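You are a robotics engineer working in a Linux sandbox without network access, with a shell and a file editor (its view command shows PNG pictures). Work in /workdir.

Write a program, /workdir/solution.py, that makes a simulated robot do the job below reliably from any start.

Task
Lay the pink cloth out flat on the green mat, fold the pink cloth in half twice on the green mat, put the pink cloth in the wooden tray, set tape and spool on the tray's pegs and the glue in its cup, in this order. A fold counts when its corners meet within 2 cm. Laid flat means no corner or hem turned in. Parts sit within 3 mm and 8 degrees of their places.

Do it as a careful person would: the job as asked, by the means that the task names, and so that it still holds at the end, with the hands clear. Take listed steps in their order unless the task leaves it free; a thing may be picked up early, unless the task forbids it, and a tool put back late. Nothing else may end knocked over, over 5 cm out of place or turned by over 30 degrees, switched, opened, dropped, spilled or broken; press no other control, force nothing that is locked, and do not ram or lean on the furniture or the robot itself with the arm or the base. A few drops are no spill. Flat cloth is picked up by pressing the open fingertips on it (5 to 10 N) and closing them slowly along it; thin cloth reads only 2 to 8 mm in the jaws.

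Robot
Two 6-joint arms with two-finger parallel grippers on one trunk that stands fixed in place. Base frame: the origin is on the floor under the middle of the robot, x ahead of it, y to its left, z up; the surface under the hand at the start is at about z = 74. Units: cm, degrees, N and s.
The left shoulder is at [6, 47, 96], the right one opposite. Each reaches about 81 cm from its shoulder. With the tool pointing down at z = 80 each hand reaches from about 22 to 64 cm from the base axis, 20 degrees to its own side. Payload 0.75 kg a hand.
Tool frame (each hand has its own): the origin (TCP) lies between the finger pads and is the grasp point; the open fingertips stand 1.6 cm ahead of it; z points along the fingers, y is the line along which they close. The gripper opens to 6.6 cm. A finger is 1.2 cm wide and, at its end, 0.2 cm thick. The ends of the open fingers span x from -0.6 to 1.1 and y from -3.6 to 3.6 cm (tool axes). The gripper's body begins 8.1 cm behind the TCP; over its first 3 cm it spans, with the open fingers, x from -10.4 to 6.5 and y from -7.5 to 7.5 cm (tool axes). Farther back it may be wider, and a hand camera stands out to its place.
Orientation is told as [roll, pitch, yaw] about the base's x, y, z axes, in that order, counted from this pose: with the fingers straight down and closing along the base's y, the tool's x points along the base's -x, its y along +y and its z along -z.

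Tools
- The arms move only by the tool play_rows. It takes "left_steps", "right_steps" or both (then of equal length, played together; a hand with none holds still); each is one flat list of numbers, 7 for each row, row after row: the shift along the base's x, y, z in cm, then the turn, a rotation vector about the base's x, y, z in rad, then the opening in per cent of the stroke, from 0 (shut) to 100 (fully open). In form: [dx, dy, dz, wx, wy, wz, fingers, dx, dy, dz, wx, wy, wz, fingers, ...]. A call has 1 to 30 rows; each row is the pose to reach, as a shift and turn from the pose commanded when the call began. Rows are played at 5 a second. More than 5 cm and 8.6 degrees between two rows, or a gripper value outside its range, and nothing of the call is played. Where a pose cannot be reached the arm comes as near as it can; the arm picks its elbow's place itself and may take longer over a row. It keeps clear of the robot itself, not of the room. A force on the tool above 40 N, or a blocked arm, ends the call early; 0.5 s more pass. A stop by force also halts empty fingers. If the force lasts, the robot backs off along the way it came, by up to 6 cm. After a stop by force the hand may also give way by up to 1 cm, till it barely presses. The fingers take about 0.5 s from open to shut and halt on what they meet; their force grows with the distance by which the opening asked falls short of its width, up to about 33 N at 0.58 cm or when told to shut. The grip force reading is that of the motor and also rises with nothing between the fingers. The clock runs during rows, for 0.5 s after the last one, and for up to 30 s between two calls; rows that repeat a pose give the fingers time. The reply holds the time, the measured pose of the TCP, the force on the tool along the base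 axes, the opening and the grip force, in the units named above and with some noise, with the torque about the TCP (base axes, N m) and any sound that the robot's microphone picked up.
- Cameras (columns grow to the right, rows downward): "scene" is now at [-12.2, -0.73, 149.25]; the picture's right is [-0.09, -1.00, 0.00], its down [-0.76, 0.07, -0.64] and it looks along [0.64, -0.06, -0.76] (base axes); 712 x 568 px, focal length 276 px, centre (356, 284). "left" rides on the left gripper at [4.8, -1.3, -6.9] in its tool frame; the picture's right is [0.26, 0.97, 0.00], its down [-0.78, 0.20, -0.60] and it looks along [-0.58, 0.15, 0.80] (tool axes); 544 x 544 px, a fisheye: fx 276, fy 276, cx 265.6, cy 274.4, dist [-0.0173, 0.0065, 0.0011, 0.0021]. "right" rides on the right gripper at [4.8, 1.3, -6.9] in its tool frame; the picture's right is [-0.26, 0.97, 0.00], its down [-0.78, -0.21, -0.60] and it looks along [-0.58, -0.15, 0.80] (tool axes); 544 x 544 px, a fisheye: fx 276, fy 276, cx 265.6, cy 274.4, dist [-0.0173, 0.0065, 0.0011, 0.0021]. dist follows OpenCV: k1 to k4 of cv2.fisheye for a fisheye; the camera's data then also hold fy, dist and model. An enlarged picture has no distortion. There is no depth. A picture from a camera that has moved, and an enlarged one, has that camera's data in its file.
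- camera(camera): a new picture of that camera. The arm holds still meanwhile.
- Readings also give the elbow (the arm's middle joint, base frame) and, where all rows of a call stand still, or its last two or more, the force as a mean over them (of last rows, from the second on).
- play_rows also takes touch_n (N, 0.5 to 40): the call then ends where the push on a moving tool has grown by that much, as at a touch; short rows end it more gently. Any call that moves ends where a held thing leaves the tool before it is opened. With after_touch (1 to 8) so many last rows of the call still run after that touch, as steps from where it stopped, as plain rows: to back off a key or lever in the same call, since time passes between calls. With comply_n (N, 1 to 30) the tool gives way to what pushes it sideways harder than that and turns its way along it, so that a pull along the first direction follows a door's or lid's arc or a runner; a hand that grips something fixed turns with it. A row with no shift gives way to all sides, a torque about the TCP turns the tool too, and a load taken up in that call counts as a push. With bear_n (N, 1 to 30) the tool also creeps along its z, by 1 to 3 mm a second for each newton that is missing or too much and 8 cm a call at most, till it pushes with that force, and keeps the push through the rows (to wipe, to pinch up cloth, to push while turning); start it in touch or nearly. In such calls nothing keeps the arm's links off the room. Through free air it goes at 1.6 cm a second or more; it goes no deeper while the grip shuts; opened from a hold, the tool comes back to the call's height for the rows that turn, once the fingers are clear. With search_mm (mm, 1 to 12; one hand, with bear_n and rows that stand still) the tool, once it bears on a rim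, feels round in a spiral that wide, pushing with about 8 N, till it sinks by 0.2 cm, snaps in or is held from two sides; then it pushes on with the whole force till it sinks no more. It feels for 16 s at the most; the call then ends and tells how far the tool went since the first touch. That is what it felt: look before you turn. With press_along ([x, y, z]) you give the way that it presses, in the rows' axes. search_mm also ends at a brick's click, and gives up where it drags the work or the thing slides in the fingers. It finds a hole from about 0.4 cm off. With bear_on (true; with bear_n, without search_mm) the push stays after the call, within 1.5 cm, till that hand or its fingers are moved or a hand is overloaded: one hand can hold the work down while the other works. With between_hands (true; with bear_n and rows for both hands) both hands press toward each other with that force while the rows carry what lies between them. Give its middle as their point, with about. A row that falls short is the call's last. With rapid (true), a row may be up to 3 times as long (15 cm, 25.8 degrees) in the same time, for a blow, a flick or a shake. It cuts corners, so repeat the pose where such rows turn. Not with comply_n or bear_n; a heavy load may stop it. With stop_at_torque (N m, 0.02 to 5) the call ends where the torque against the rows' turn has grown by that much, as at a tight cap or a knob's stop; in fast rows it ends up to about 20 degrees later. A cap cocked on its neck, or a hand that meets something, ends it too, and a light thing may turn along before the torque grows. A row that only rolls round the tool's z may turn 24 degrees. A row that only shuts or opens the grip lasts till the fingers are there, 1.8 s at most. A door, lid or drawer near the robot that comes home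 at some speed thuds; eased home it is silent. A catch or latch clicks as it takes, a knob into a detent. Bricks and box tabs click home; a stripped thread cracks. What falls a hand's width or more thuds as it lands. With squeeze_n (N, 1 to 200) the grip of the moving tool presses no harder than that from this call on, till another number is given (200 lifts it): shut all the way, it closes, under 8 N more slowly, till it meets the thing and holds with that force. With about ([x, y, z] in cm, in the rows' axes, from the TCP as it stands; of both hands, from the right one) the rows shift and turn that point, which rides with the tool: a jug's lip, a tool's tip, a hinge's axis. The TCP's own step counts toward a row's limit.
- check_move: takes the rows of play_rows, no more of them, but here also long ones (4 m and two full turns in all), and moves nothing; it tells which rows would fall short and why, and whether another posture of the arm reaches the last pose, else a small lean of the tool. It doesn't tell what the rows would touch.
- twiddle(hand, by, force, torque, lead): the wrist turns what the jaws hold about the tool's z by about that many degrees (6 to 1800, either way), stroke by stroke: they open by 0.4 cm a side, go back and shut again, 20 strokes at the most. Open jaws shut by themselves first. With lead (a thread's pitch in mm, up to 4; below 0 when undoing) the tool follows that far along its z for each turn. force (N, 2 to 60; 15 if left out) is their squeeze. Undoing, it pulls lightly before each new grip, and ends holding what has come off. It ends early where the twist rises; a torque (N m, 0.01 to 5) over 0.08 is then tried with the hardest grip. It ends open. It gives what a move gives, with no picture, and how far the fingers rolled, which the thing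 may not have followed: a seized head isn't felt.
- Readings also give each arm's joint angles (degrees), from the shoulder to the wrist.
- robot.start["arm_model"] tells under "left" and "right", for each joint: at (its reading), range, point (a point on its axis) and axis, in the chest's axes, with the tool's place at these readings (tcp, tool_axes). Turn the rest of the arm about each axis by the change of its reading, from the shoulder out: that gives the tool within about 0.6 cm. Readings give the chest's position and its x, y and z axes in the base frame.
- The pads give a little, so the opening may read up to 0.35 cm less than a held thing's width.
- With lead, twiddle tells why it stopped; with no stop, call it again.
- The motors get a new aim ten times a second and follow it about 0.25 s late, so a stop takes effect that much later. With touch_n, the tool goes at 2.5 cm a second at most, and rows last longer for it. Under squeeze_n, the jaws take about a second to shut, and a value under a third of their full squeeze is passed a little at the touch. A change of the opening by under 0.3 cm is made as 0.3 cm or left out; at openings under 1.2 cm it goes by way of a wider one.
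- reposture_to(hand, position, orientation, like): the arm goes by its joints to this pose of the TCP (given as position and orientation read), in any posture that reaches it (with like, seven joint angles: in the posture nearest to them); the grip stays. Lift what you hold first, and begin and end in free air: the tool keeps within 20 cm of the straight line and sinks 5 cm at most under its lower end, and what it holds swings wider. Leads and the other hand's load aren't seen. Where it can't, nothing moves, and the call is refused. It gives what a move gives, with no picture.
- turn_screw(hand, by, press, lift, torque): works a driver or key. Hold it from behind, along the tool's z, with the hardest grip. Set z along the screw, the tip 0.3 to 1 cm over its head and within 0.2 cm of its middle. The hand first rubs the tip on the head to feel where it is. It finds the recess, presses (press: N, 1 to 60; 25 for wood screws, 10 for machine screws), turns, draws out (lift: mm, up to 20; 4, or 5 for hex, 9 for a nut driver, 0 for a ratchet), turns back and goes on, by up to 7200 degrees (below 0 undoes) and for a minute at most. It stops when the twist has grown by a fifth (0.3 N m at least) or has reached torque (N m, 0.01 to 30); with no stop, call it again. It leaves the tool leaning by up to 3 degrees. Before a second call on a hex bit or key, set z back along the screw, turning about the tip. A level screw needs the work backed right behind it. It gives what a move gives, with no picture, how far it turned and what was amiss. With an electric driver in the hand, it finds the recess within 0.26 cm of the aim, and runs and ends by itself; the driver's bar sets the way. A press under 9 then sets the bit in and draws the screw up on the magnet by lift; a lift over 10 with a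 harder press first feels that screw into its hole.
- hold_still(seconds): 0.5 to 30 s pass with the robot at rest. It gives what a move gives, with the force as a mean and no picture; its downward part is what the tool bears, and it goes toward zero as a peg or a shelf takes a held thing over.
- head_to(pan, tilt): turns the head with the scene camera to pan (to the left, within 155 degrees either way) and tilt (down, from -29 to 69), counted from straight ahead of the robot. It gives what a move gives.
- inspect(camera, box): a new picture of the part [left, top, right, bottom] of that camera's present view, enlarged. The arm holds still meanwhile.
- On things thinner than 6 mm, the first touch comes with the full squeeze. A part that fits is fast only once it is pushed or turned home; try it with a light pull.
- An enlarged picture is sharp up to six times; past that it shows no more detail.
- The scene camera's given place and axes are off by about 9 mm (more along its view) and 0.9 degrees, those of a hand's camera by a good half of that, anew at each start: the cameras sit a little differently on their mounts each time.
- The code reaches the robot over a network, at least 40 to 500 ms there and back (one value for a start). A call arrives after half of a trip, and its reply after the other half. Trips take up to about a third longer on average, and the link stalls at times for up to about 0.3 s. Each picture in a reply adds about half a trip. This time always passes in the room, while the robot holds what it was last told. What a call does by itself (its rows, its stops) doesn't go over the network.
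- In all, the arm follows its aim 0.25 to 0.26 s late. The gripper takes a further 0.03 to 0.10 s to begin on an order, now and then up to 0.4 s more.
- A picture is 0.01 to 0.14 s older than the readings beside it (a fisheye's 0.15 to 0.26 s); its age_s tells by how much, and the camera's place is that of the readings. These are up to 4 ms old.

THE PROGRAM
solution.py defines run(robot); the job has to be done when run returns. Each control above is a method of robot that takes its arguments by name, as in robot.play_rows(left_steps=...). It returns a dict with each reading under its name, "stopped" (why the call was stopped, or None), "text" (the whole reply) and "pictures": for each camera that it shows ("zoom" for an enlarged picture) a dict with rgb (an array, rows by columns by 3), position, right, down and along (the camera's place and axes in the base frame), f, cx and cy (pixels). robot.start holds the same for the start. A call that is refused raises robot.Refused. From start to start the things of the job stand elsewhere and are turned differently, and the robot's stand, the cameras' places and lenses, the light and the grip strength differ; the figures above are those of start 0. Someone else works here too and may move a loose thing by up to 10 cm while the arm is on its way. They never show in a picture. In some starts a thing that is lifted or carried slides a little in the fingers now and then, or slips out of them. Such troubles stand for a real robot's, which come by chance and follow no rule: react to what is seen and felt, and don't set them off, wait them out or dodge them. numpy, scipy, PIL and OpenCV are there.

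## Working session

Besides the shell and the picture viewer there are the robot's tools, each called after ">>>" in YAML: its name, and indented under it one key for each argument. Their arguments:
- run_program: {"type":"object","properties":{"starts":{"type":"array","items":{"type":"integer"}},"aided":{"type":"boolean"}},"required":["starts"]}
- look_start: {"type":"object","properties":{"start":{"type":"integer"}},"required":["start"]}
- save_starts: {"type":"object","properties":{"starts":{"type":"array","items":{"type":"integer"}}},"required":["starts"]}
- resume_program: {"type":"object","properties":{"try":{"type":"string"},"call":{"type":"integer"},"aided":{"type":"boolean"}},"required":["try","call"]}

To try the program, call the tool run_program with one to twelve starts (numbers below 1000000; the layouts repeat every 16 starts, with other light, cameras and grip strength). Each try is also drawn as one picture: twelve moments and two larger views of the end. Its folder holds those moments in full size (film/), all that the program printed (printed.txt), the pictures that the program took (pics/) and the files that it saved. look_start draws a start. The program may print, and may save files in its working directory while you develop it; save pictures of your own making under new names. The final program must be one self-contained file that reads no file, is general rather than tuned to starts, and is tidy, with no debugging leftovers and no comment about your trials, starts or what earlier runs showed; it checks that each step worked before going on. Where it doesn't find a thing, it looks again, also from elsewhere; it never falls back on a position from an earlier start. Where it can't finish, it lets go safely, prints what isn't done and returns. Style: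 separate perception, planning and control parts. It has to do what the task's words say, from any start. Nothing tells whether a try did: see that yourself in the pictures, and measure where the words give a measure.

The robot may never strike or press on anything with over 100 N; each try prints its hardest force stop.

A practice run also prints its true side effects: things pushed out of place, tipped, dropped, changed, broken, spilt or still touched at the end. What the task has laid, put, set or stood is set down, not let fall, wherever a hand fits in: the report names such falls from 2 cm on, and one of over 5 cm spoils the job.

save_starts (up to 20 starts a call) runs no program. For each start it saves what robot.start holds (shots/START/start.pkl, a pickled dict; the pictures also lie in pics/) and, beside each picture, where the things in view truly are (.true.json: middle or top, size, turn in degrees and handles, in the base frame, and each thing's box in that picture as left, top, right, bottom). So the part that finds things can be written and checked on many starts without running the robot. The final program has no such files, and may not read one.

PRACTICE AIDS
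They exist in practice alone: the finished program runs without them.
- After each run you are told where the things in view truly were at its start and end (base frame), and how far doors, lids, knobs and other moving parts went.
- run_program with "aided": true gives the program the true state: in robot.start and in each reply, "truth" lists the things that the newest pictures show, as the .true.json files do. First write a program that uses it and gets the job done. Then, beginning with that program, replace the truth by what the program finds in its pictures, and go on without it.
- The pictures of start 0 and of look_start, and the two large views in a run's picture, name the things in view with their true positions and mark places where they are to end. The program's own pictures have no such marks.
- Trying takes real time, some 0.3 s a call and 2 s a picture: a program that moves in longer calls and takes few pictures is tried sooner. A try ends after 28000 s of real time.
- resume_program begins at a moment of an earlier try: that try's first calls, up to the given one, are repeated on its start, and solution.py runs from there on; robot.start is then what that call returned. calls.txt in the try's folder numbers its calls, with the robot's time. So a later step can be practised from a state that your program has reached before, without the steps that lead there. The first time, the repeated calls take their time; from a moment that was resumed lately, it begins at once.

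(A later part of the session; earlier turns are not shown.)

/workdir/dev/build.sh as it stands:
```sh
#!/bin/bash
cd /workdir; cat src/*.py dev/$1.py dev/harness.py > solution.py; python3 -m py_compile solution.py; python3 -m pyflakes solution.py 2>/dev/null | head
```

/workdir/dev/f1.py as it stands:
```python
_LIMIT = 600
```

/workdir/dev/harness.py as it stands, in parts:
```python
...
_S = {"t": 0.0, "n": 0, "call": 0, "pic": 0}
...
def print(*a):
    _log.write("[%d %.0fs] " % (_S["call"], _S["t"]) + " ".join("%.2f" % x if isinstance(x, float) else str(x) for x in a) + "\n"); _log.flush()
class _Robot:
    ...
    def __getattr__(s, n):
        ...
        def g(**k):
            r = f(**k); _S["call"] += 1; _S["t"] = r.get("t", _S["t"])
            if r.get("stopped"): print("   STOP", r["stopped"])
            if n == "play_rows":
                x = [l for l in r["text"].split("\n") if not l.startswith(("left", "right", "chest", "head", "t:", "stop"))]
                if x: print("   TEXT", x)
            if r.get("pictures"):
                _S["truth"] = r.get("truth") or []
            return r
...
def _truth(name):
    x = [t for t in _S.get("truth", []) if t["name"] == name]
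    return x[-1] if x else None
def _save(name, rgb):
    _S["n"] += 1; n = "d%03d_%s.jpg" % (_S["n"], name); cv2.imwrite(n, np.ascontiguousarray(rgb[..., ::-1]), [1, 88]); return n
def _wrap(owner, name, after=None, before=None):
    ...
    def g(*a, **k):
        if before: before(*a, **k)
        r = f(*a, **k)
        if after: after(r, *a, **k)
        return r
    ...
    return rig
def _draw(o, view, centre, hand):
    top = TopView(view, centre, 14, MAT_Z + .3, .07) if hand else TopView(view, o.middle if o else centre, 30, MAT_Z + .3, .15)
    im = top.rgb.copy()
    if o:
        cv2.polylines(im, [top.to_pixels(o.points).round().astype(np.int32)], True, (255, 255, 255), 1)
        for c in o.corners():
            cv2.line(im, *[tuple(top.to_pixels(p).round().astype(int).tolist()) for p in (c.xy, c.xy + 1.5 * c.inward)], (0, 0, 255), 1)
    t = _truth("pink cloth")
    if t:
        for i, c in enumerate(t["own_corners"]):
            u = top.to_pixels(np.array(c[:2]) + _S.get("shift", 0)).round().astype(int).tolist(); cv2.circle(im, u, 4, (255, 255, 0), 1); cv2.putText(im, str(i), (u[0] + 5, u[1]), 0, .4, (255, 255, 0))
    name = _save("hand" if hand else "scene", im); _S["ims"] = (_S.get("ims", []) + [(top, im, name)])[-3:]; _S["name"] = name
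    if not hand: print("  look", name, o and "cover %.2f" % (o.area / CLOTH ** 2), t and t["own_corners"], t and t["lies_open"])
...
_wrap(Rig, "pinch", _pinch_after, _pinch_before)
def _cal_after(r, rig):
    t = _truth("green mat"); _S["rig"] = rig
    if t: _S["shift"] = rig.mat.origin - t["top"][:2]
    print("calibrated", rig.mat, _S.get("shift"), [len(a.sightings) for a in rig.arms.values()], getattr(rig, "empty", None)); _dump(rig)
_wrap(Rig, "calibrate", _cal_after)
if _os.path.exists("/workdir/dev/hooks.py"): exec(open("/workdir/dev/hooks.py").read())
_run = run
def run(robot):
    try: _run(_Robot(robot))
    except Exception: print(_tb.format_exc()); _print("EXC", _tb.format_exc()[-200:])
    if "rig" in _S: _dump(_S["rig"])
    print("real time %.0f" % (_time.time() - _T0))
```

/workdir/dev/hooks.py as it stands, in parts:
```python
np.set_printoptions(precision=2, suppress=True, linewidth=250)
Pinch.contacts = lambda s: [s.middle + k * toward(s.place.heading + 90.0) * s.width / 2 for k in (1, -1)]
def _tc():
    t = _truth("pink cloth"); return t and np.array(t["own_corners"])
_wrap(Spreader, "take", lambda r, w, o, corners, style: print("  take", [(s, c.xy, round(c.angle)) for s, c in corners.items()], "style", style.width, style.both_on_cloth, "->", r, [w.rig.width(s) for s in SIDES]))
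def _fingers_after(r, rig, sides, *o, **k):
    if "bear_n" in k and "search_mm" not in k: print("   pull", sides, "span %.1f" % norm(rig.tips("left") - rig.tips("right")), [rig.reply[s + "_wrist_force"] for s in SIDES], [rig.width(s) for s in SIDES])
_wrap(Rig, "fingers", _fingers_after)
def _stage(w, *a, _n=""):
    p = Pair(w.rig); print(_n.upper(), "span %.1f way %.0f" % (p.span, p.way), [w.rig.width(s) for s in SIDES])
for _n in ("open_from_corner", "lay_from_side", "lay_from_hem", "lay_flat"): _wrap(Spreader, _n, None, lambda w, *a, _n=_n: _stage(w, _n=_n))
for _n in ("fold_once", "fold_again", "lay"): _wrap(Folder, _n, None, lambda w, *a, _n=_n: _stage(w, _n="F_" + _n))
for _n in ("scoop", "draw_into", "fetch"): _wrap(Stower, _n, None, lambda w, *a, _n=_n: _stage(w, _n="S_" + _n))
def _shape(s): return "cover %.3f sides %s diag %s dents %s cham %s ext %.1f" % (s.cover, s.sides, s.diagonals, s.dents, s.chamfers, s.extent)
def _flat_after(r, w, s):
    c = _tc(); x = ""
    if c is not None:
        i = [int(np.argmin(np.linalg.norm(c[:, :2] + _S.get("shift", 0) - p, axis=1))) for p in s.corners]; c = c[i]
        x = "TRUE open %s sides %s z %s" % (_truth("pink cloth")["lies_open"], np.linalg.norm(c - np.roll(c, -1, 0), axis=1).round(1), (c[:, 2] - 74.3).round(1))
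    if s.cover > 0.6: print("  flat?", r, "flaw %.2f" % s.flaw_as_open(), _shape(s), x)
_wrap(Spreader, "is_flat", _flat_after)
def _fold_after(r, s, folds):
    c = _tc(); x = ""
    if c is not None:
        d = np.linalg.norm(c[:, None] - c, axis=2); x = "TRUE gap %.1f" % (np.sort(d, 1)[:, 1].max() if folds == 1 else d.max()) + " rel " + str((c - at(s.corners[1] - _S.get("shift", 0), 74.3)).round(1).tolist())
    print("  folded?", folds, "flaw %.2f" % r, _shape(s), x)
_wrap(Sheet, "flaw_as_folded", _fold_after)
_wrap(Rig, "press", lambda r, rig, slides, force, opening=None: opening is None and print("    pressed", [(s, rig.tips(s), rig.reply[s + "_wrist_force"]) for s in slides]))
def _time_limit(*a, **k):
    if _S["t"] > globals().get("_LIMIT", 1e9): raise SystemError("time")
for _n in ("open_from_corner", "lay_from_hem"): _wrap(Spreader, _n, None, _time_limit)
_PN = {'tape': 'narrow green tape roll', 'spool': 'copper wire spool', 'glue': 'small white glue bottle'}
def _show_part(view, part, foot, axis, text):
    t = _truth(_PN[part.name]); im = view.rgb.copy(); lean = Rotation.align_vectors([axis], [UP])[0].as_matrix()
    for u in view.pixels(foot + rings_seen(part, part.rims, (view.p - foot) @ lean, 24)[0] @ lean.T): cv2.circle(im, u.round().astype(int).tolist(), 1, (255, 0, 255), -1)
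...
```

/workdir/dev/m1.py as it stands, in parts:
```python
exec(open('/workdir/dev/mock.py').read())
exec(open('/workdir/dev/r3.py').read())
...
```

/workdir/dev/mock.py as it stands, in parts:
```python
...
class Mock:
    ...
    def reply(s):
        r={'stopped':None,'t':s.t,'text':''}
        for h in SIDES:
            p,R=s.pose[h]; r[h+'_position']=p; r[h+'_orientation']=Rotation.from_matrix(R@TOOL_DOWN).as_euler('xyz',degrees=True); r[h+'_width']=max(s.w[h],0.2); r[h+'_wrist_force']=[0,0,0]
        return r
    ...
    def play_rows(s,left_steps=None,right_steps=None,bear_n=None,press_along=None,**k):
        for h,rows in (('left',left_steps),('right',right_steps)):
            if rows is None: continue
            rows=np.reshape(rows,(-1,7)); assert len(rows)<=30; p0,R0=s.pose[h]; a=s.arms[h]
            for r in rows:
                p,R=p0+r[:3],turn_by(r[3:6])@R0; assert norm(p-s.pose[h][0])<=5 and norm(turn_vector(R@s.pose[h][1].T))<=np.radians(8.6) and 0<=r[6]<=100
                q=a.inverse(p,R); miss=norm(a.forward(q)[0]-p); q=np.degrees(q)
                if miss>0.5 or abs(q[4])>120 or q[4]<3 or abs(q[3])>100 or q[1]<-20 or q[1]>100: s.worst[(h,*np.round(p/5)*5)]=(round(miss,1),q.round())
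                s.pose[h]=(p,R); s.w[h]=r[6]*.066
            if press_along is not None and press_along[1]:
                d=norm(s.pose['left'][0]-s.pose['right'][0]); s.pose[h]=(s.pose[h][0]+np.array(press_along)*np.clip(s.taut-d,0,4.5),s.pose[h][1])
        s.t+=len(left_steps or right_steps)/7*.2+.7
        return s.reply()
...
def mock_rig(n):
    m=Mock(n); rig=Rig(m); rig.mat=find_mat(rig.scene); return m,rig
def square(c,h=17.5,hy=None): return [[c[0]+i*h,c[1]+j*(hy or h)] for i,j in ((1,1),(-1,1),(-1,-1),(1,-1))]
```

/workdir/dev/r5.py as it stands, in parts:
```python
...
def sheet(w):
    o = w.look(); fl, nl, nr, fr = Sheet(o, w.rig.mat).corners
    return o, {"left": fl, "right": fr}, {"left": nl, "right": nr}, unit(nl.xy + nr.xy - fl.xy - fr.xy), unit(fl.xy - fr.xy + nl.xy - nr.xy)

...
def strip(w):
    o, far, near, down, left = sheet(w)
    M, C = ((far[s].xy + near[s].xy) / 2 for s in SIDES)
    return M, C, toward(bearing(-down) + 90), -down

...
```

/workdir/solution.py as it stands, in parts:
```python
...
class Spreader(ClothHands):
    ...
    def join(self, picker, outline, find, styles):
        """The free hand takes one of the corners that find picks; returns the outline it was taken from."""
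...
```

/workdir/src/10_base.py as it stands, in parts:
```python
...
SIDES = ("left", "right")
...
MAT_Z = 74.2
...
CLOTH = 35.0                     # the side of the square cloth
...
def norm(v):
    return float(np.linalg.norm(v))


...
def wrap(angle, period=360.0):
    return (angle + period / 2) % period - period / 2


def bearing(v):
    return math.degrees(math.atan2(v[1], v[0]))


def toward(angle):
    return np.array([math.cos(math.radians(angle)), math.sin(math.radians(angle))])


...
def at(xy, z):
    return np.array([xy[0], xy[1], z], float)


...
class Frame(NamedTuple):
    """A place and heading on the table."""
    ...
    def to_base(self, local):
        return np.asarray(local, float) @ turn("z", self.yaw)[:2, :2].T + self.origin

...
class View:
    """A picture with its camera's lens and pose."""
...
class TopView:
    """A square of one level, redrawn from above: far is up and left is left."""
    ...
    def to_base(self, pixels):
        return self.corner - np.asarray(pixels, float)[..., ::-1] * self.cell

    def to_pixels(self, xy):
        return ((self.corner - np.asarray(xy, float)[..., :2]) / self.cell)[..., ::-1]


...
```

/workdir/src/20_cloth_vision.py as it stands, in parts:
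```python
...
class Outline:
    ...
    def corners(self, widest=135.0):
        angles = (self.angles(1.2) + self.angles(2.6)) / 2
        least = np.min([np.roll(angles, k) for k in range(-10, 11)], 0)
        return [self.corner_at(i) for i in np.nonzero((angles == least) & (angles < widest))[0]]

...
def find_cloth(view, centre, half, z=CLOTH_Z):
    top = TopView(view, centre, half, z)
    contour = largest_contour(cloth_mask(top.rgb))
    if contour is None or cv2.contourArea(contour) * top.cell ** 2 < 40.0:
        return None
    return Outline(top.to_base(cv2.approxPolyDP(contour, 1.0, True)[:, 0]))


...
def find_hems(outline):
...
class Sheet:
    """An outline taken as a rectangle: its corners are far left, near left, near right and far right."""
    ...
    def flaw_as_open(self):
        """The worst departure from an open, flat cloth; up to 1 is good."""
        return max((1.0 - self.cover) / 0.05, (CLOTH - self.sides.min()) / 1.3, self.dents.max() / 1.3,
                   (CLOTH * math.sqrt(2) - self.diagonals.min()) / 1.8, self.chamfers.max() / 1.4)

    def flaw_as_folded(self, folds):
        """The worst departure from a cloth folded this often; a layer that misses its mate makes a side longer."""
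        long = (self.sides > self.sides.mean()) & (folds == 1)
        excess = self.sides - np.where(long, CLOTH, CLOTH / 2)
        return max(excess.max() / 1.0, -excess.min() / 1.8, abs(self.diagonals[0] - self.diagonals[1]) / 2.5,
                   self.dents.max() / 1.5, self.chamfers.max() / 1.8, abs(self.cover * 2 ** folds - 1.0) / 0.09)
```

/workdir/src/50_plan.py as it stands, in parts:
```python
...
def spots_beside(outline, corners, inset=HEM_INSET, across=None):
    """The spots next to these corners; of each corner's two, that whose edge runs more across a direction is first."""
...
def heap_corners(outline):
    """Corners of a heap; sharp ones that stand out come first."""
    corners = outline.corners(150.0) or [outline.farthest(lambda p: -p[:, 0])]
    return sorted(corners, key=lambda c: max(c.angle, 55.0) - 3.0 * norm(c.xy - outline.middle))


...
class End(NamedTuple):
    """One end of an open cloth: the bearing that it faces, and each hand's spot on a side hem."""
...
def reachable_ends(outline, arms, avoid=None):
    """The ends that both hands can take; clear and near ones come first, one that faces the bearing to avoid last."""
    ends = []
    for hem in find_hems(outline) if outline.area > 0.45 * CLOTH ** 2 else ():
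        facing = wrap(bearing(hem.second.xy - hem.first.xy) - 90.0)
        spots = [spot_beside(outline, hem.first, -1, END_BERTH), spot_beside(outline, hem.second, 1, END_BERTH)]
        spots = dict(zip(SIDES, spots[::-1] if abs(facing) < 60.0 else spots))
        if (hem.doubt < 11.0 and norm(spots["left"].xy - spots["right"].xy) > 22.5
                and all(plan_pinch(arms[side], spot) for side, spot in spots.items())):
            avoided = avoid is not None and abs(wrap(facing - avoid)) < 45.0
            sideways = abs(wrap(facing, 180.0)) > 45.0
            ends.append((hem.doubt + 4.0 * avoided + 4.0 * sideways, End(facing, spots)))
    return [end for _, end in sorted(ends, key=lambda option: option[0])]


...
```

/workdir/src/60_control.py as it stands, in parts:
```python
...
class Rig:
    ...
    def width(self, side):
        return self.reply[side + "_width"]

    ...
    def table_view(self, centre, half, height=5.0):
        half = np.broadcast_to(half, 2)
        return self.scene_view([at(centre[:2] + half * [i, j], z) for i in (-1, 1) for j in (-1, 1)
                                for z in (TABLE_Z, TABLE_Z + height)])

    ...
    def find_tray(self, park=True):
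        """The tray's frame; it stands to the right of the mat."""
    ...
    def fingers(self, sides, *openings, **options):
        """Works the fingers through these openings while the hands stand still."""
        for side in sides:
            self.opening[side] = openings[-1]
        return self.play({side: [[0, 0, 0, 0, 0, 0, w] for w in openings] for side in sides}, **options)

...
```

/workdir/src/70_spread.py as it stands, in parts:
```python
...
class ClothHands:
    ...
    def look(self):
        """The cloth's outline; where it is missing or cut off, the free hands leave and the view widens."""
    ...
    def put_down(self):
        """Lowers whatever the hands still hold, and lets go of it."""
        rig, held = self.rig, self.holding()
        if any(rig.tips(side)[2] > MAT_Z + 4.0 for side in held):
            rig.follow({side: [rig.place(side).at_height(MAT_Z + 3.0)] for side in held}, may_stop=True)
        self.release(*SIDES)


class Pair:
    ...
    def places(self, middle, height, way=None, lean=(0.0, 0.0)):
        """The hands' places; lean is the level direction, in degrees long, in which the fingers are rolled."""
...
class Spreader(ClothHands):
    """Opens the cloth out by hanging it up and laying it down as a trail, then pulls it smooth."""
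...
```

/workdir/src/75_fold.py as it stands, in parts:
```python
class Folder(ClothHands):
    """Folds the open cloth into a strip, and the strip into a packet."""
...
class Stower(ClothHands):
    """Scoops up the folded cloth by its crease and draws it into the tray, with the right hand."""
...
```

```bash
        if not self.lift([self.SIDE], 2.0):
            raise Trouble("the packet is not in the hand")

    def draw_into(self, tray):
        """The cloth trails on the table and over the rim, so that its layers stay together."""
        rig, side = self.rig, self.SIDE

        def place(x, y, z):
            return Place(at(tray.to_base([x, y]), z), tray.yaw, 0.0, self.ROLL)

        high = MAT_Z + 7.0
        rig.go(side, rig.place(side).at_height(high), place(1.0, 25.0, high), speed=2.0)
        tray = fit_tray(rig.table_view(tray.to_base([-16.0, 0.0]), 20.0), tray) or rig.find_tray(park=False)
        rig.go(side, place(1.0, 13.0, high), speed=2.0)
        low = place(1.0, -7.25, TRAY_Z + 1.3)
        rig.go(side, place(1.0, -0.25, TRAY_Z + 4.8), low, speed=1.5, settle=1)
        rig.fingers([side], 2.0)
        rig.go(side, place(1.0, -9.25, TRAY_Z + 2.8), place(1.0, -10.75, TRAY_Z + 6.3), place(1.0, -10.75, TRAY_Z + 13.0),
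               speed=1.0)

    def fetch(self, outline, tray):
        """Takes a cloth that lies badly in or by the tray back to the mat."""
        rig, side = self.rig, self.SIDE
        spots = np.mgrid[-7.0:7.1:1.0, -7.0:30.1:1.0].reshape(2, -1).T
        spots = tray.to_base(spots[np.abs(spots[:, 1] - TRAY_HALF) > 5.0])
        spot = max(spots, key=outline.depth)
        place = plan_touch(rig.arms[side], spot, tray.yaw)
        if place and outline.depth(spot) > 0.0 and self.take(outline, {side: place.moved(0.6 * UP)}):
            over_mat = Place(at(rig.mat.origin, MAT_Z + 30.0), tray.yaw)
            rig.go(side, rig.place(side).at_height(over_mat.p[2]), over_mat, over_mat.moved([0.0, -6.0, -26.0]), may_stop=True)
        self.put_down()
EOF
python3 - <<'EOF'
p='/workdir/src/70_spread.py'; s=open(p).read()
s=s.replace('''    def lift(self, sides, height):''','''    def scoop(self, point, inward, roll, push):
        """The right hand slides its lower finger under a crease at this point, and shuts."""
        rig, place = self.rig, scoop_place(self.rig.arms["right"], point, inward, roll, 3.5)
        if norm(rig.tips("right")[:2] - place.p[:2]) > 2.0:
            rig.go("right", place.moved(6.0 * UP), opening=3.5)
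        rig.go("right", place, speed=1.5, settle=2)
        rig.reach("right", place, 0.3, tries=1)
        rig.press({"right": push * inward}, 2.0)
        rig.shut("right")

    def lift(self, sides, height):''')
open(p,'w').write(s)
p='/workdir/src/10_base.py'; s=open(p).read()
s=s.replace('''

# ======================================================================== geometry''','''

class Spoilt(Exception):
    """The cloth has lost its shape or place and has to be spread out afresh."""


# ======================================================================== geometry''')
open(p,'w').write(s)
EOF
cat > src/95_job.py <<'EOF'


# ======================================================================== the whole job

def fold_and_stow(rig, todo):
    """Takes the cloth through its steps; where one fails, the cloth is spread out afresh."""
    steps = list(todo)
    for patience in (1.0, 1.0, 1.1, 1.2, 1.4, 2.0):
        todo[:] = steps
        Spreader(rig).run()
        todo.pop(0)
        try:
            Folder(rig, patience).run()
            todo.pop(0)
            Stower(rig).run(patience)
            todo.pop(0)
            return
        except (Spoilt, Trouble) as trouble:
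            print("starting over with the cloth:", trouble)
            ClothHands(rig).put_down()
    raise Trouble("the cloth keeps failing")


def run(robot):
    rig = Rig(robot)
    todo = ["lay the cloth out flat", "fold it twice", "put it in the tray", "set tape, spool and glue"]
    try:
        rig.calibrate()
        fold_and_stow(rig, todo)
        Setter(rig).run()
    except (Trouble, robot.Refused) as trouble:
        print(f"gave up ({trouble}); not done: {', '.join(todo)}")
        rig.let_go_safely()
EOF
cat dev/load.py; cat src/30_part_vision.py
```

```text
import glob,json,pickle,cv2,numpy as np
exec(''.join(open(f).read() for f in sorted(glob.glob('/workdir/src/*.py'))))
np.set_printoptions(precision=2,suppress=True,linewidth=200)
def pic(path):
    d=json.load(open(path[:-4]+'.json')); d['rgb']=cv2.imread(path)[...,::-1]; return d
def save(path,rgb): cv2.imwrite(path,np.ascontiguousarray(rgb[...,::-1]))
def state(folder):
    d=pickle.load(open(folder+'/state.pkl','rb')); arms={}
    for s in SIDES: arms[s]=Arm.__new__(Arm); arms[s].__dict__.update(d['arms'][s])
    sc=View.__new__(View); sc.__dict__.update(d['scene'])
    return arms,Frame(*d['mat']),sc,d['shift']

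# ======================================================================== perception: tray and parts

TRAY_Z = 74.5                    # its floor, and the plate with the pegs and the cup
TRAY_RIM_Z = 76.6
TRAY_HALF = 12.5                 # the tray's frame lies in the middle of its box
TRAY_NEAR = -21.5
UPRIGHT = (0.4, 0.4, 0.01, 0.001, 0.001)     # how a standing part may differ from its guess


class Part(NamedTuple):
    """A round part. Rings are (radius, height over the foot); those on top are seen whole."""
    name: str
    radius: float
    height: float
    colour: tuple
    painted: tuple               # rings that show the colour
    bare: tuple                  # rings that do not
    rims: tuple                  # rings that show as edges
    flank: tuple                 # radius and heights of the side whose outline shows
    grip: float                  # height of the fingertips over the foot
    squeeze: float
    seat: tuple                  # its place in the tray's frame
    lip: float                   # height of its peg or cup


PARTS = (
    Part("tape", 2.7, 1.6, ((48, 74), 70, 28), ((1.8, 1.6), (2.3, 1.6)), ((1.0, 1.6), (3.3, 1.6)),
         ((1.33, 1.6), (2.7, 1.6), (2.7, 0.0)), (2.7, 0.3, 1.3), 0.35, 20.0, (-17.3, 8.2), 1.85),
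    Part("spool", 1.9, 4.0, ((3, 14), 115, 25), ((1.75, 0.6), (1.75, 1.3), (1.75, 2.0)), ((1.3, 4.0), (2.7, 0.0)),
         ((0.52, 4.0), (1.9, 4.0), (1.9, 0.0), (1.75, 0.25)), (1.75, 0.5, 2.8), 0.6, 40.0, (-17.32, 0.0), 3.0),
    Part("glue", 1.7, 9.4, ((104, 122), 110, 35), ((1.7, 2.7), (1.7, 3.4), (1.7, 4.1)), ((1.7, 1.2), (1.7, 5.5)),
         ((1.7, 0.05), (1.7, 2.2), (1.7, 4.6), (0.95, 6.5), (0.22, 9.4)), (1.7, 0.4, 5.6), 3.0, 18.0, (-17.3, -8.0), 1.9),
)


def nearest_edges(view, image, points, ways, reach):
    """Across each model edge, the picture's strongest edge within reach: its pixel, normal and clarity."""
    pixels = view.pixels(points)
    ways = view.pixels(points + 0.01 * ways) - pixels
    normals = ways[:, ::-1] * [1, -1] / np.maximum(np.linalg.norm(ways, axis=1, keepdims=True), 1e-9)
    steps = np.arange(-reach - 1.0, reach + 1.1, 0.25)
    lines = (pixels[:, None] + steps[:, None] * normals[:, None]).astype(np.float32)
    profiles = cv2.remap(image, lines[..., 0], lines[..., 1], cv2.INTER_CUBIC, borderMode=cv2.BORDER_REPLICATE)
    contrast = np.linalg.norm(profiles[:, 8:] - profiles[:, :-8], axis=2)
    best = (np.sqrt(contrast) * np.exp(-0.3 * (steps[4:-4] / reach) ** 2)).argmax(1)
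    clarity = np.clip(contrast.max(1) / (profiles.mean((1, 2)) + 30.0) / 0.15 - 0.3, 0.0, 1.0)
    return pixels + steps[4:-4][best, None] * normals, normals, clarity * view.shows(points)


def fit_edges(view, edges, start, spread, reaches):
    """Moves a model until its edges lie on the picture's.

    edges(x) gives points on the model's edges and the edges' directions. spread is how far each
    parameter is expected to be from start. Returns the parameters and the share of points that fit.
    """
    image = cv2.GaussianBlur(view.rgb.astype(np.float32), (0, 0), 0.8)
    x = np.array(start, float)
    for reach in reaches:
        targets, normals, weights = nearest_edges(view, image, *edges(x), reach)

        def misfit(x):
            miss = ((view.pixels(edges(x)[0]) - targets) * normals).sum(1) * 3.0 / reach
            return np.r_[weights * np.sign(miss) * np.sqrt(np.log1p(miss ** 2)), (x - start) / spread]

        x = least_squares(misfit, x, x_scale=spread, max_nfev=12).x
    points, ways = edges(x)
    targets, _, weights = nearest_edges(view, image, points, ways, 9)
    fitting = (np.linalg.norm(view.pixels(points) - targets, axis=1) < 2.2) & (weights > 0.2)
    return x, fitting.sum() / max(view.shows(points).sum(), 0.4 * len(points))


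def segment(a, b, count):
    return np.linspace(a, b, count), np.tile(unit(np.subtract(b, a)), (count, 1))


def joined(pieces):
    return tuple(np.concatenate(column, -2) for column in zip(*pieces))


def fit_tray(view, tray):
    """The tray's frame from the edges of its plate, or None."""
    ends = [np.array([TRAY_NEAR, side * TRAY_HALF, TRAY_Z]) for side in (1, -1)]
    points, ways = joined([segment(*ends, 50)] + [segment(end, end + [8.0, 0.0, 0.0], 25) for end in ends])

    def edges(x):
        return points @ turn("z", x[2]).T + at(x, 0.0), ways @ turn("z", x[2]).T

    x, share = fit_edges(view, edges, np.r_[tray.origin, tray.yaw], np.array([1.0, 1.0, 2.0]), (14, 7, 3))
    return Frame(x[:2], x[2]) if share > 0.55 else None


def find_tray(view, centre):
    top = TopView(view, centre, 40.0, TRAY_Z, 0.15)
    contour = largest_contour(cv2.morphologyEx(colour_mask(top.rgb, (13, 28), 50, 70), cv2.MORPH_OPEN, disc(5)))
    if contour is None or cv2.contourArea(contour) * top.cell ** 2 < 200.0:
        return None
    edge = top.to_base(contour[:, 0]).astype(np.float32)
    box = cv2.boxPoints(cv2.minAreaRect(edge))
    axes = Frame(np.zeros(2), wrap(bearing(box[1] - box[0]), 90.0))
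    local = axes.to_local(edge)
    left = local[:, 1].max()
    near = np.percentile(local[local[:, 0] < local[:, 0].min() + 4.0, 0], 30)
    rough = Frame(axes.to_base([near - TRAY_NEAR, left - TRAY_HALF]), axes.yaw)
    return fit_tray(view, fit_tray(view, rough) or rough)


def rings_seen(part, rings, eye, count):
    """Points and directions on what an eye sees of these rings; eye is taken from the part's foot."""
    facing = np.arctan2(eye[..., 1], eye[..., 0])[..., None]
    distance = np.maximum(np.hypot(eye[..., 0], eye[..., 1]), 1e-6)[..., None]
    pieces = []
    for radius, z in rings:
        half = 3.05 if z == part.height else 0.9 * np.arccos(np.minimum(radius / distance, 0.95))
        angles = facing + half * np.linspace(-1.0, 1.0, count)
        out = np.stack([np.cos(angles), np.sin(angles), np.zeros_like(angles)], -1)
        pieces.append((radius * out + z * UP, np.cross(UP, out)))
    return joined(pieces)


def colour_score(view, part, feet):
    """How well the part's colour shows where it would if the part stood at each of these feet, up to 1."""
    mask = colour_mask(view.rgb, *part.colour)

    def share(rings):
        return view.sample(mask, feet[:, None] + rings_seen(part, rings, view.p - feet, 7)[0]).mean(1)

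    return share(part.painted) - 1.5 * share(part.bare)


def fit_part(view, part, foot, axes, spread):
    """The foot and the axis of a part from its edges, and the share of them that fit.

    The part may shift along the three axes and lean about the first two, by about spread (cm, rad).
    """
    aslant = norm((view.p - foot)[:2]) > part.radius + 1.2
    rims = [rim for rim in part.rims if aslant or rim[1] > part.height / 2]

    def pose(x):
        lean = turn_by(axes[:, :2] @ x[3:])
        return foot + axes @ x[:3] + part.grip * (UP - lean @ UP), lean

    def edges(x):
        place, lean = pose(x)
        eye = (view.p - place) @ lean
        radius, low, high = part.flank
        graze = math.degrees(math.acos(min(radius / norm(eye[:2]), 0.95)))
        sides = [radius * toward(bearing(eye) + way * graze) for way in (1, -1) if aslant]
        points, ways = joined([rings_seen(part, rims, eye, 24)] + [segment(at(s, low), at(s, high), 8) for s in sides])
        return place + points @ lean.T, ways @ lean.T

    x, share = fit_edges(view, edges, np.zeros(5), np.array(spread), (12, 7, 4))
    place, lean = pose(x)
    return place, lean @ UP, share


def refit_part(view, part, expected):
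    """The foot of an upright part that stands within a centimetre or so of this one, or None."""
    shifts = [np.zeros(3)] + [at(0.8 * toward(angle), 0.0) for angle in range(0, 360, 60)]
    fits = [fit_part(view, part, expected + shift, np.eye(3), UPRIGHT) for shift in shifts]
    foot, _, share = max(fits, key=lambda fit: fit[2])
    return foot if share > 0.35 and norm(foot - expected) < 1.8 else None


def find_part(view, part, centre, half, z=TABLE_Z):
    """The foot of a part that stands upright at this level within a square, or None."""
    steps = np.arange(-half, half, max(half / 80.0, 0.1))
    feet = np.array([[centre[0] + x, centre[1] + y, z] for x in steps for y in steps])
    scores = colour_score(view, part, feet)
    if scores.max() < 0.5:
        return None
    best = (scores > scores.max() - 0.12) & (np.linalg.norm(feet - feet[scores.argmax()], axis=1) < 1.5)
    foot, _, share = fit_part(view, part, feet[best].mean(0), np.eye(3), UPRIGHT)
    return foot if share > 0.35 else None
```

```bash
cd /workdir && cp dev/harness.py old/harness_v1.py && cp dev/hooks.py old/hooks_v1.py && python3 - <<'EOF'
p='/workdir/dev/harness.py'; s=open(p).read()
a=s.index('def _draw('); b=s.index('def _cal_after')
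s=s[:a]+'''def _draw(o, view, centre, half):
    if half == 36.0: return
    top = TopView(view, o.middle if o else centre, 27 if not o or o.area > 400 else 16, MAT_Z + .3, .12 if not o or o.area > 400 else .071)
    im = top.rgb.copy()
    if o:
        for c in o.corners():
            cv2.line(im, *[tuple(top.to_pixels(p).round().astype(int).tolist()) for p in (c.xy, c.xy + 1.5 * c.inward)], (0, 0, 255), 1)
    t = _truth("pink cloth")
    if t:
        for i, c in enumerate(t["own_corners"]):
            u = top.to_pixels(np.array(c[:2]) + _S.get("shift", 0)).round().astype(int).tolist(); cv2.circle(im, u, 4, (255, 255, 0), 1); cv2.putText(im, str(i), (u[0] + 5, u[1]), 0, .4, (255, 255, 0))
    name = _save("scene", im); _S["im"] = (top, im, name)
    print("  look", name, o and "cover %.2f" % (o.area / CLOTH ** 2), t and t["own_corners"], t and t["lies_open"])
_wrap(globals(), "find_cloth", lambda o, view, centre, half, *a, **k: _draw(o, view, centre, half))
def _mark(w, outline, places, opening, *a, **k):
    top, im, name = _S["im"]
    for p in places.values():
        for k in (1, -1): cv2.circle(im, top.to_pixels(p.p[:2] + k * toward(p.heading + 90.0) * opening / 2).round().astype(int).tolist(), 3, (0, 255, 255), -1)
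    cv2.imwrite(name, np.ascontiguousarray(im[..., ::-1]))
_wrap(ClothHands, "hover", None, _mark)
'''+s[b:]
open(p,'w').write(s)
p='/workdir/dev/hooks.py'; s=open(p).read()
parts=s[s.index("_PN = {"):]
open(p,'w').write('''np.set_printoptions(precision=2, suppress=True, linewidth=250)
def _tc():
    t = _truth("pink cloth"); return t and np.array(t["own_corners"]) + at(_S.get("shift", np.zeros(2)), -74.3)
_wrap(ClothHands, "take", lambda r, w, o, places, **k: print("  take", [(s, p.p[:2], round(p.heading), round(p.tilt)) for s, p in places.items()], "->", r, [w.rig.width(s) for s in SIDES]))
_wrap(Pair, "stretch", lambda r, p, most: print("   stretched %.1f -> %.1f" % (_S["span"], p.span)), lambda p, most: _S.update(span=p.span))
def _stage(w, *a, _n=""):
    if _S["t"] > globals().get("_LIMIT", 1e9) and _n in ("find_diagonal", "lay_from_end"): raise SystemError("time")
    print("STAGE", _n, [w.rig.width(s) for s in SIDES])
for _c, _ns in ((Spreader, "find_diagonal trail lay_out lay_from_end pull"), (Folder, "fold_once turn_strip take_open_corners take_crease_end turn_over"), (Stower, "take_packet draw_into fetch"), (Setter, "run")):
    for _n in _ns.split(): _wrap(_c, _n, None, lambda w, *a, _n=_n: _stage(w, _n=_n))
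_wrap(globals(), "plan_pull", lambda r, *a: print("   slides", r))
_wrap(globals(), "reachable_ends", lambda r, o, *a: print("   ends", [round(e.facing) for e in r], "hems", [(round(wrap(bearing(h.second.xy - h.first.xy) - 90.0)), round(h.doubt, 1)) for h in find_hems(o)[:4]]))
def _shape(s): return "cover %.3f sides %s diag %s dents %s cham %s ext %.1f mid %s" % (s.cover, s.sides, s.diagonals, s.dents, s.chamfers, s.extent, s.corners.mean(0))
def _flat_after(r, w, s):
    c = _tc(); x = ""
    if c is not None:
        i = [int(np.argmin(np.linalg.norm(c[:, :2] - p, axis=1))) for p in s.corners]; c = c[i]; _S["order"] = i
        x = "TRUE open %s sides %s z %s err %s" % (_truth("pink cloth")["lies_open"], np.linalg.norm(c - np.roll(c, -1, 0), axis=1).round(1), c[:, 2].round(1), (s.corners - c[:, :2]).round(1).tolist())
    if s.cover > 0.6: print("  flat?", r, "flaw %.2f" % s.flaw_as_open(), _shape(s), x)
_wrap(Spreader, "is_flat", _flat_after)
def _fold_after(r, s, folds):
    c = _tc(); x = ""
    if c is not None:
        c = c[_S.get("order", [0, 1, 2, 3])]; d = np.linalg.norm(c[:, None] - c, axis=2)
        x = "TRUE gap %.1f" % (np.sort(d, 1)[:, 1].max() if folds == 1 else d.max()) + " far-near L %s R %s" % ((c[0] - c[1]).round(1), (c[3] - c[2]).round(1)) + (" L-R %s" % ((c[0] + c[1] - c[2] - c[3]) / 2).round(1) if folds == 2 else "")
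    print("  folded?", folds, "flaw %.2f" % r, _shape(s), x)
_wrap(Sheet, "flaw_as_folded", _fold_after)
def _zoom(w, *a):
    if not globals().get("_ZOOM"): return
    o = find_cloth(w.rig.table_view(np.array([47.0, -12.0]), (25.0, 45.0)), np.array([47.0, -12.0]), 36.0)
    if o: _save("zoom", w.rig.table_view(o.middle, np.ptp(o.points, axis=0) / 2 + 2.0, 1.0).rgb)
for _c, _n in ((Folder, "fold_once"), (Folder, "turn_over")): _wrap(_c, _n, lambda r, w, *a: _zoom(w))
_wrap(Stower, "is_stowed", lambda r, w, *a: print("STOWED", r))
'''+parts)
EOF
cat > dev/brief.py <<'EOF'
import sys,re
for d in sys.argv[1:]:
    out=[]
    for l in open(d+'/log.txt'):
        l=l.strip()
        m=re.match(r'\[(\d+) (\d+)s\]\s+(.*)',l)
        if not m:
            if 'Error' in l: out.append('<'+l[:60]+'>')
            continue
        c,t,x=m.groups()
        if x.startswith('look'):
            p=x.split(); last=f"{p[1][1:4]}:{p[3] if len(p)>3 else ''}"
            if '-q' not in sys.argv: out.append(last)
        elif x.startswith('take'):
            out.append(''.join(re.findall(r"\('(.)",x)).upper()+('+' if '-> True' in x else '-'+x[x.rfind('['):].replace(' ','')))
        elif x.startswith('STAGE'):
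            n=x.split()[1]; out.append((f"\n  [{c} {t}s] " if n in('find_diagonal','lay_from_end','fold_once','take_packet','run') else '')+{'find_diagonal':'HEAP','lay_from_end':'END','take_open_corners':'arch','take_crease_end':'crease','turn_over':'flip','turn_strip':'rot','run':'PARTS'}.get(n,n))
        elif x.startswith('flat?'): g=re.search(r'TRUE.*sides \[([^\]]*)\]',x); out.append('FLAT='+x.split()[3]+x.split()[1][0]+(g and '(%.1f)'%min(map(float,g.group(1).split())) or ''))
        elif x.startswith('folded?'): g=re.search(r'gap ([\d.]+)',x); out.append('F%s=%s(%s)'%(x.split()[1],x.split()[3],g and g.group(1)))
        elif x.startswith(('STOP','spreading','start','stow','sett','gave','folding','STOWED')): out.append('<'+x[:70]+'>')
        elif x.startswith('inserted'): out.append('ins'+x.split()[1][0])
        elif x.startswith('real'): out.append(f'end {t}s')
    print('==',d,' '.join(out))
EOF
cat > dev/t7.py <<'EOF'
exec(open('/workdir/dev/mock.py').read())
import traceback
for n in (0,3):
    m,rig=mock_rig(n); rig.scene=View(m.start['pictures']['scene'])
    print(rig.mat)
    m.poly=square((46,-8))
    sp=Spreader(rig); sp.run(); sheet=Sheet(sp.look(),rig.mat); print(sheet.sides, sheet.flaw_as_open())
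    def attempt(f,*a):
        try: r=f(*a); print(f.__name__,'ok',m.t, m.worst); m.worst={}; return r
        except (Trouble,Spoilt) as t: print(f.__name__,'TROUBLE',t)
        except Exception: traceback.print_exc()
    o=sp.look(); ends=reachable_ends(o,rig.arms); print([e.facing for e in ends])
    for e in ends[:2]: attempt(sp.lay_from_end,o,e); rig.fingers(SIDES,6.0)
    m.poly=square((46,30),8); 
    attempt(sp.take_one_of,'left',sp.look(),lambda o: spots_beside(o,heap_corners(o),3.5))
    m.poly=[[62,20],[45,12],[34,-6],[50,0]]
    k=attempt(sp.find_diagonal,sp.look()); attempt(sp.lay_out,k); sp.put_down()
    m.poly=square((46,-8))
    f=Folder(rig,1.0)
    attempt(f.fold_once,sheet)
    m.poly=square((43.5,-5.5),8.75,17.5); strip=Sheet(f.look(),rig.mat); print(strip.flaw_as_folded(1))
    attempt(f.turn_strip,strip,np.array([45.5,-3]))
    m.poly=square((45.5,-3),17.5,8.75); strip=Sheet(f.look(),rig.mat); print(strip.flaw_as_folded(1))
    attempt(f.fold_again,strip)
    m.poly=square((45,-3),8.75); p=Sheet(f.look(),rig.mat); print(p.flaw_as_folded(2))
    s=Stower(rig); attempt(s.take_packet,p)
    rig.find_tray=lambda park=True: Frame(rig.mat.to_base([7,-37]),rig.mat.yaw)
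    attempt(s.draw_into,rig.find_tray()); attempt(s.fetch,p.outline,rig.find_tray())
EOF
sed -i 's/s.w\[h\]=r\[6\]\*.066/s.w[h]=r[6]*.066/; s/max(s.w\[h\],0.2)/max(s.w[h],0.2)/' dev/mock.py; time python3 dev/t7.py 2>&1 | cut -c1-600
```

```text
Frame(origin=array([ 50.1 , -10.95]), yaw=0.0)
[35.4  35.23 35.31 35.14] 0.19621637924406699
[0.3183230070265779, 179.50524697459133]
lay_from_end ok 46.800000000000004 {}
lay_from_end ok 90.80000000000001 {}
take_one_of ok 103.10000000000002 {}
find_diagonal ok 135.10000000000002 {}
lay_out ok 201.7000000000001 {}
fold_once ok 233.10000000000014 {('right', np.float64(35.0), np.float64(-25.0), np.float64(80.0)): (0.0, array([  59.,   35.,  127., -103.,   39.,   65.])), ('right', np.float64(35.0), np.float64(-25.0), np.float64(75.0)): (0.0, array([  58.,   39.,  125., -106.,   39.,   68.]))}
0.3230892606750899
turn_strip ok 251.60000000000014 {}
0.5345492414048287
fold_again ok 309.30000000000007 {('left', np.float64(35.0), np.float64(15.0), np.float64(80.0)): (0.0, array([ -32.,   43.,  115., -103.,   46.,   62.])), ('left', np.float64(35.0), np.float64(10.0), np.float64(80.0)): (0.0, array([ -39.,   48.,  108., -110.,   42.,   61.])), ('left', np.float64(35.0), np.float64(10.0), np.float64(75.0)): (0.0, array([ -40.,   49.,  107., -110.,   43.,   62.])), ('left', np.float64(35.0), np.float64(5.0), np.float64(75.0)): (0.0, array([ -45.,   51.,  100., -112.,   38.,   56.])), ('left', np.float64(30.0), np.float64(5.0), np.float64(80.0)): (0.0, array([ -4
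0.6402241156363147
take_packet ok 322.1000000000001 {}
draw_into ok 335.6000000000001 {}
fetch ok 339.40000000000003 {}
Frame(origin=array([50.63, -9.16]), yaw=0.8593693706337291)
[35.32 35.21 35.37 35.44] 0.2507933597899278
[179.64036098968984, -0.8977637843113371]
lay_from_end ok 46.20000000000001 {}
lay_from_end ok 90.2 {}
take_one_of ok 101.50000000000001 {}
find_diagonal ok 134.70000000000002 {}
lay_out ok 203.4000000000001 {}
fold_once ok 235.00000000000014 {('right', np.float64(35.0), np.float64(-20.0), np.float64(80.0)): (0.0, array([  60.,   36.,  124., -100.,   38.,   62.])), ('right', np.float64(35.0), np.float64(-20.0), np.float64(75.0)): (0.0, array([  59.,   39.,  122., -104.,   38.,   65.]))}
0.2916604411813992
turn_strip ok 253.50000000000014 {}
0.43067816715191753
fold_again ok 311.20000000000005 {('left', np.float64(35.0), np.float64(15.0), np.float64(80.0)): (0.0, array([ -32.,   43.,  115., -104.,   46.,   62.])), ('left', np.float64(35.0), np.float64(10.0), np.float64(80.0)): (0.0, array([ -40.,   49.,  107., -111.,   43.,   62.])), ('left', np.float64(35.0), np.float64(10.0), np.float64(75.0)): (0.0, array([ -40.,   49.,  107., -111.,   41.,   61.])), ('left', np.float64(35.0), np.float64(5.0), np.float64(75.0)): (0.0, array([ -45.,   51.,  100., -112.,   38.,   56.])), ('left', np.float64(30.0), np.float64(5.0), np.float64(80.0)): (0.0, array([ -4
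0.5441989091650045
take_packet ok 324.00000000000006 {}
draw_into ok 337.5 {}
fetch ok 341.29999999999995 {}
real	0m14.600s
user	0m12.585s
sys	0m2.531s
```

```bash
cd /workdir && python3 - <<'EOF'
p='/workdir/src/50_plan.py'; s=open(p).read()
s=s.replace('''            sideways = abs(wrap(facing, 180.0)) > 45.0
            ends.append((hem.doubt + 4.0 * avoided + 4.0 * sideways, End(facing, spots)))''','''            awkward = np.interp(abs(facing), (20.0, 90.0, 160.0), (0.8, 5.0, 0.0))
            ends.append((hem.doubt + 4.0 * avoided + awkward, End(facing, spots)))''')
open(p,'w').write(s)
EOF
printf '_LIMIT = 380\n_ZOOM = True\n' > dev/f1.py; dev/build.sh f1
```

```text
(no output)
```

>>> run_program:
  starts: [0,1,2,3,4,5]
  aided: true

```text
start 0: the program ran to its end; ended at 424 s after 151 calls; force stops 0; side effects: none; picture: runs/114_start0/film.png
truly, at the start (base frame, cm): pink cloth middle [48.3, 33.6, 76.1], its own corners [[37.5, 38.9, 75.9], [41.9, 29.7, 75.0], [42.6, 21.3, 76.7], [56.2, 37.4, 74.1]], 23% lying open; green mat top [49.0, -10.0, 74.2], turned -90.0 degrees; wooden tray top [56.0, -47.0, 74.5], turned -90.0 degrees; narrow green tape roll middle [29.1, -37.7, 74.8], turned 178.0 degrees; copper wire spool middle [29.8, -47.5, 76.0], turned -67.0 degrees; small white glue bottle middle [42.5, -64.5, 78.7], turned -23.0 degrees; wooden tray middle [51.5, -47.0, 75.7], turned -90.0 degrees
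truly, at the end (base frame, cm): pink cloth middle [54.7, -2.5, 75.2], its own corners [[40.5, -1.0, 74.3], [63.2, -2.5, 76.4], [55.9, -12.3, 75.9], [43.5, -15.0, 75.8]], 45% lying open; green mat top [49.0, -10.0, 74.2], turned -90.0 degrees; wooden tray top [56.0, -47.0, 74.5], turned -90.0 degrees; narrow green tape roll middle [29.1, -37.7, 74.8], turned 178.0 degrees; copper wire spool middle [29.8, -47.5, 76.0], turned -67.0 degrees; small white glue bottle middle [42.5, -64.5, 78.7], turned -23.0 degrees; wooden tray middle [51.5, -47.0, 75.7], turned -90.0 degrees
EXC ^^^^
  File "solution.py", line 1949, in g
    if before: before(*a, **k)
               ~~~~~~^^^^^^^^^
  File "<string>", line 10, in <lambda>
  File "<string>", line 7, in _stage
SystemError: time

start 1: the program ran to its end; ended at 398 s after 162 calls; force stops 0; side effects: none; picture: runs/114_start1/film.png
truly, at the start (base frame, cm): pink cloth middle [45.9, 35.7, 76.7], its own corners [[35.0, 41.4, 74.1], [40.2, 32.4, 77.1], [40.0, 25.0, 74.1], [53.9, 41.6, 74.1]], 23% lying open; green mat top [44.0, -5.0, 74.2], turned -90.0 degrees; wooden tray top [51.0, -42.0, 74.5], turned -90.0 degrees; narrow green tape roll middle [24.0, -33.5, 74.8], turned -177.0 degrees; copper wire spool middle [24.8, -43.6, 76.0], turned -179.0 degrees; small white glue bottle middle [25.1, -55.1, 78.7], turned 149.0 degrees; wooden tray middle [46.5, -42.0, 75.7], turned -90.0 degrees
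truly, at the end (base frame, cm): pink cloth middle [56.9, -15.9, 75.9], its own corners [[44.9, -16.9, 74.3], [52.3, -11.4, 75.9], [47.8, -16.5, 74.3], [58.4, -27.0, 75.3]], 26% lying open; green mat top [44.0, -5.0, 74.2], turned -90.0 degrees; wooden tray top [51.0, -42.0, 74.5], turned -90.0 degrees; narrow green tape roll middle [24.0, -33.5, 74.8], turned -177.0 degrees; copper wire spool middle [24.8, -43.6, 76.0], turned -179.0 degrees; small white glue bottle middle [25.1, -55.1, 78.7], turned 149.0 degrees; wooden tray middle [46.5, -42.0, 75.7], turned -90.0 degrees
EXC ^^^^
  File "solution.py", line 1949, in g
    if before: before(*a, **k)
               ~~~~~~^^^^^^^^^
  File "<string>", line 10, in <lambda>
  File "<string>", line 7, in _stage
SystemError: time

start 2: the program ran to its end; ended at 455 s after 171 calls; force stops 0; side effects: none; picture: runs/114_start2/film.png
truly, at the start (base frame, cm): pink cloth middle [48.4, 31.3, 76.6], its own corners [[42.0, 41.1, 74.6], [41.3, 31.9, 75.2], [39.2, 21.7, 75.8], [56.8, 34.5, 74.1]], 26% lying open; green mat top [49.0, -10.0, 74.2], turned -90.0 degrees; wooden tray top [56.0, -47.0, 74.5], turned -90.0 degrees; narrow green tape roll middle [30.1, -37.9, 74.8], turned 178.0 degrees; copper wire spool middle [27.9, -45.9, 76.0], turned -173.0 degrees; small white glue bottle middle [29.2, -61.4, 78.7], turned -124.0 degrees; wooden tray middle [51.5, -47.0, 75.7], turned -90.0 degrees
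truly, at the end (base frame, cm): pink cloth middle [59.0, -4.9, 75.1], its own corners [[48.2, -13.8, 74.3], [63.8, 10.3, 74.3], [60.4, 9.6, 74.3], [44.9, -10.4, 74.3]], 29% lying open; green mat top [49.0, -10.0, 74.2], turned -90.0 degrees; wooden tray top [56.0, -47.0, 74.5], turned -90.0 degrees; narrow green tape roll middle [30.1, -37.9, 74.8], turned 178.0 degrees; copper wire spool middle [27.9, -45.9, 76.0], turned -173.0 degrees; small white glue bottle middle [29.2, -61.4, 78.7], turned -124.0 degrees; wooden tray middle [51.5, -47.0, 75.7], turned -90.0 degrees
EXC ^^^^
  File "solution.py", line 1949, in g
    if before: before(*a, **k)
               ~~~~~~^^^^^^^^^
  File "<string>", line 10, in <lambda>
  File "<string>", line 7, in _stage
SystemError: time

start 3: the program ran to its end; ended at 389 s after 160 calls; force stops 0; side effects: none; picture: runs/114_start3/film.png
truly, at the start (base frame, cm): pink cloth middle [55.5, 30.5, 76.4], its own corners [[46.3, 37.8, 74.1], [49.5, 27.9, 76.2], [46.9, 21.9, 74.4], [62.0, 33.1, 77.7]], 19% lying open; green mat top [49.0, -10.0, 74.2], turned -90.0 degrees; wooden tray top [56.0, -47.0, 74.5], turned -90.0 degrees; narrow green tape roll middle [28.9, -39.4, 74.8], turned -175.0 degrees; copper wire spool middle [28.7, -46.6, 76.0], turned 172.0 degrees; small white glue bottle middle [39.8, -63.7, 78.7], turned 152.0 degrees; wooden tray middle [51.5, -47.0, 75.7], turned -90.0 degrees
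truly, at the end (base frame, cm): pink cloth middle [56.1, 9.9, 75.5], its own corners [[60.4, 27.5, 74.1], [53.6, 17.0, 76.8], [45.3, 3.9, 75.4], [45.4, 0.4, 76.1]], 25% lying open; green mat top [49.0, -10.0, 74.2], turned -90.0 degrees; wooden tray top [56.0, -47.0, 74.5], turned -90.0 degrees; narrow green tape roll middle [28.9, -39.4, 74.8], turned -175.0 degrees; copper wire spool middle [28.7, -46.6, 76.0], turned 172.0 degrees; small white glue bottle middle [39.8, -63.7, 78.7], turned 152.0 degrees; wooden tray middle [51.5, -47.0, 75.7], turned -90.0 degrees
EXC ^^^^
  File "solution.py", line 1949, in g
    if before: before(*a, **k)
               ~~~~~~^^^^^^^^^
  File "<string>", line 10, in <lambda>
  File "<string>", line 7, in _stage
SystemError: time

start 4: the program ran to its end; ended at 387 s after 150 calls; force stops 1, the hardest at 40 N; side effects: none; picture: runs/114_start4/film.png
truly, at the start (base frame, cm): pink cloth middle [44.1, 36.0, 76.5], its own corners [[38.2, 45.6, 74.2], [38.7, 35.5, 74.1], [34.3, 26.9, 74.1], [50.5, 38.9, 74.0]], 27% lying open; green mat top [44.0, -5.0, 74.2], turned -90.0 degrees; wooden tray top [51.0, -42.0, 74.5], turned -90.0 degrees; narrow green tape roll middle [25.0, -32.5, 74.8], turned -180.0 degrees; copper wire spool middle [23.3, -39.9, 76.0], turned 179.0 degrees; small white glue bottle middle [24.5, -50.5, 78.7], turned 43.0 degrees; wooden tray middle [46.5, -42.0, 75.7], turned -90.0 degrees
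truly, at the end (base frame, cm): pink cloth middle [55.0, -0.8, 74.5], its own corners [[44.3, -20.3, 74.3], [38.5, 14.2, 74.3], [57.0, 17.3, 74.3], [57.3, -17.5, 75.2]], 69% lying open; green mat top [44.0, -5.0, 74.2], turned -90.0 degrees; wooden tray top [51.0, -42.0, 74.5], turned -90.0 degrees; narrow green tape roll middle [25.0, -32.5, 74.8], turned -180.0 degrees; copper wire spool middle [23.3, -39.9, 76.0], turned 179.0 degrees; small white glue bottle middle [24.5, -50.5, 78.7], turned 43.0 degrees; wooden tray middle [46.5, -42.0, 75.7], turned -90.0 degrees
EXC ^^^^
  File "solution.py", line 1949, in g
    if before: before(*a, **k)
               ~~~~~~^^^^^^^^^
  File "<string>", line 10, in <lambda>
  File "<string>", line 7, in _stage
SystemError: time

start 5: the program ran to its end; ended at 417 s after 161 calls; force stops 0; side effects: none; picture: runs/114_start5/film.png
truly, at the start (base frame, cm): pink cloth middle [38.0, 35.4, 76.5], its own corners [[31.1, 45.6, 74.8], [32.3, 35.2, 76.5], [29.1, 24.3, 75.2], [49.7, 37.7, 74.1]], 27% lying open; green mat top [44.0, -5.0, 74.2], turned -90.0 degrees; wooden tray top [51.0, -42.0, 74.5], turned -90.0 degrees; narrow green tape roll middle [24.4, -36.3, 74.8], turned 173.0 degrees; copper wire spool middle [24.1, -59.1, 76.0], turned -120.0 degrees; small white glue bottle middle [24.8, -43.7, 78.7], turned 142.0 degrees; wooden tray middle [46.5, -42.0, 75.7], turned -90.0 degrees
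truly, at the end (base frame, cm): pink cloth middle [55.8, 1.2, 74.6], its own corners [[57.8, -23.0, 74.3], [38.4, 4.9, 74.3], [54.9, 18.1, 76.0], [45.0, -2.8, 74.4]], 56% lying open; green mat top [44.0, -5.0, 74.2], turned -90.0 degrees; wooden tray top [51.0, -42.0, 74.5], turned -90.0 degrees; narrow green tape roll middle [24.4, -36.3, 74.8], turned 173.0 degrees; copper wire spool middle [24.1, -59.1, 76.0], turned -120.0 degrees; small white glue bottle middle [24.8, -43.7, 78.7], turned 142.0 degrees; wooden tray middle [46.5, -42.0, 75.7], turned -90.0 degrees
EXC ^^^^
  File "solution.py", line 1949, in g
    if before: before(*a, **k)
               ~~~~~~^^^^^^^^^
  File "<string>", line 10, in <lambda>
  File "<string>", line 7, in _stage
SystemError: time
```

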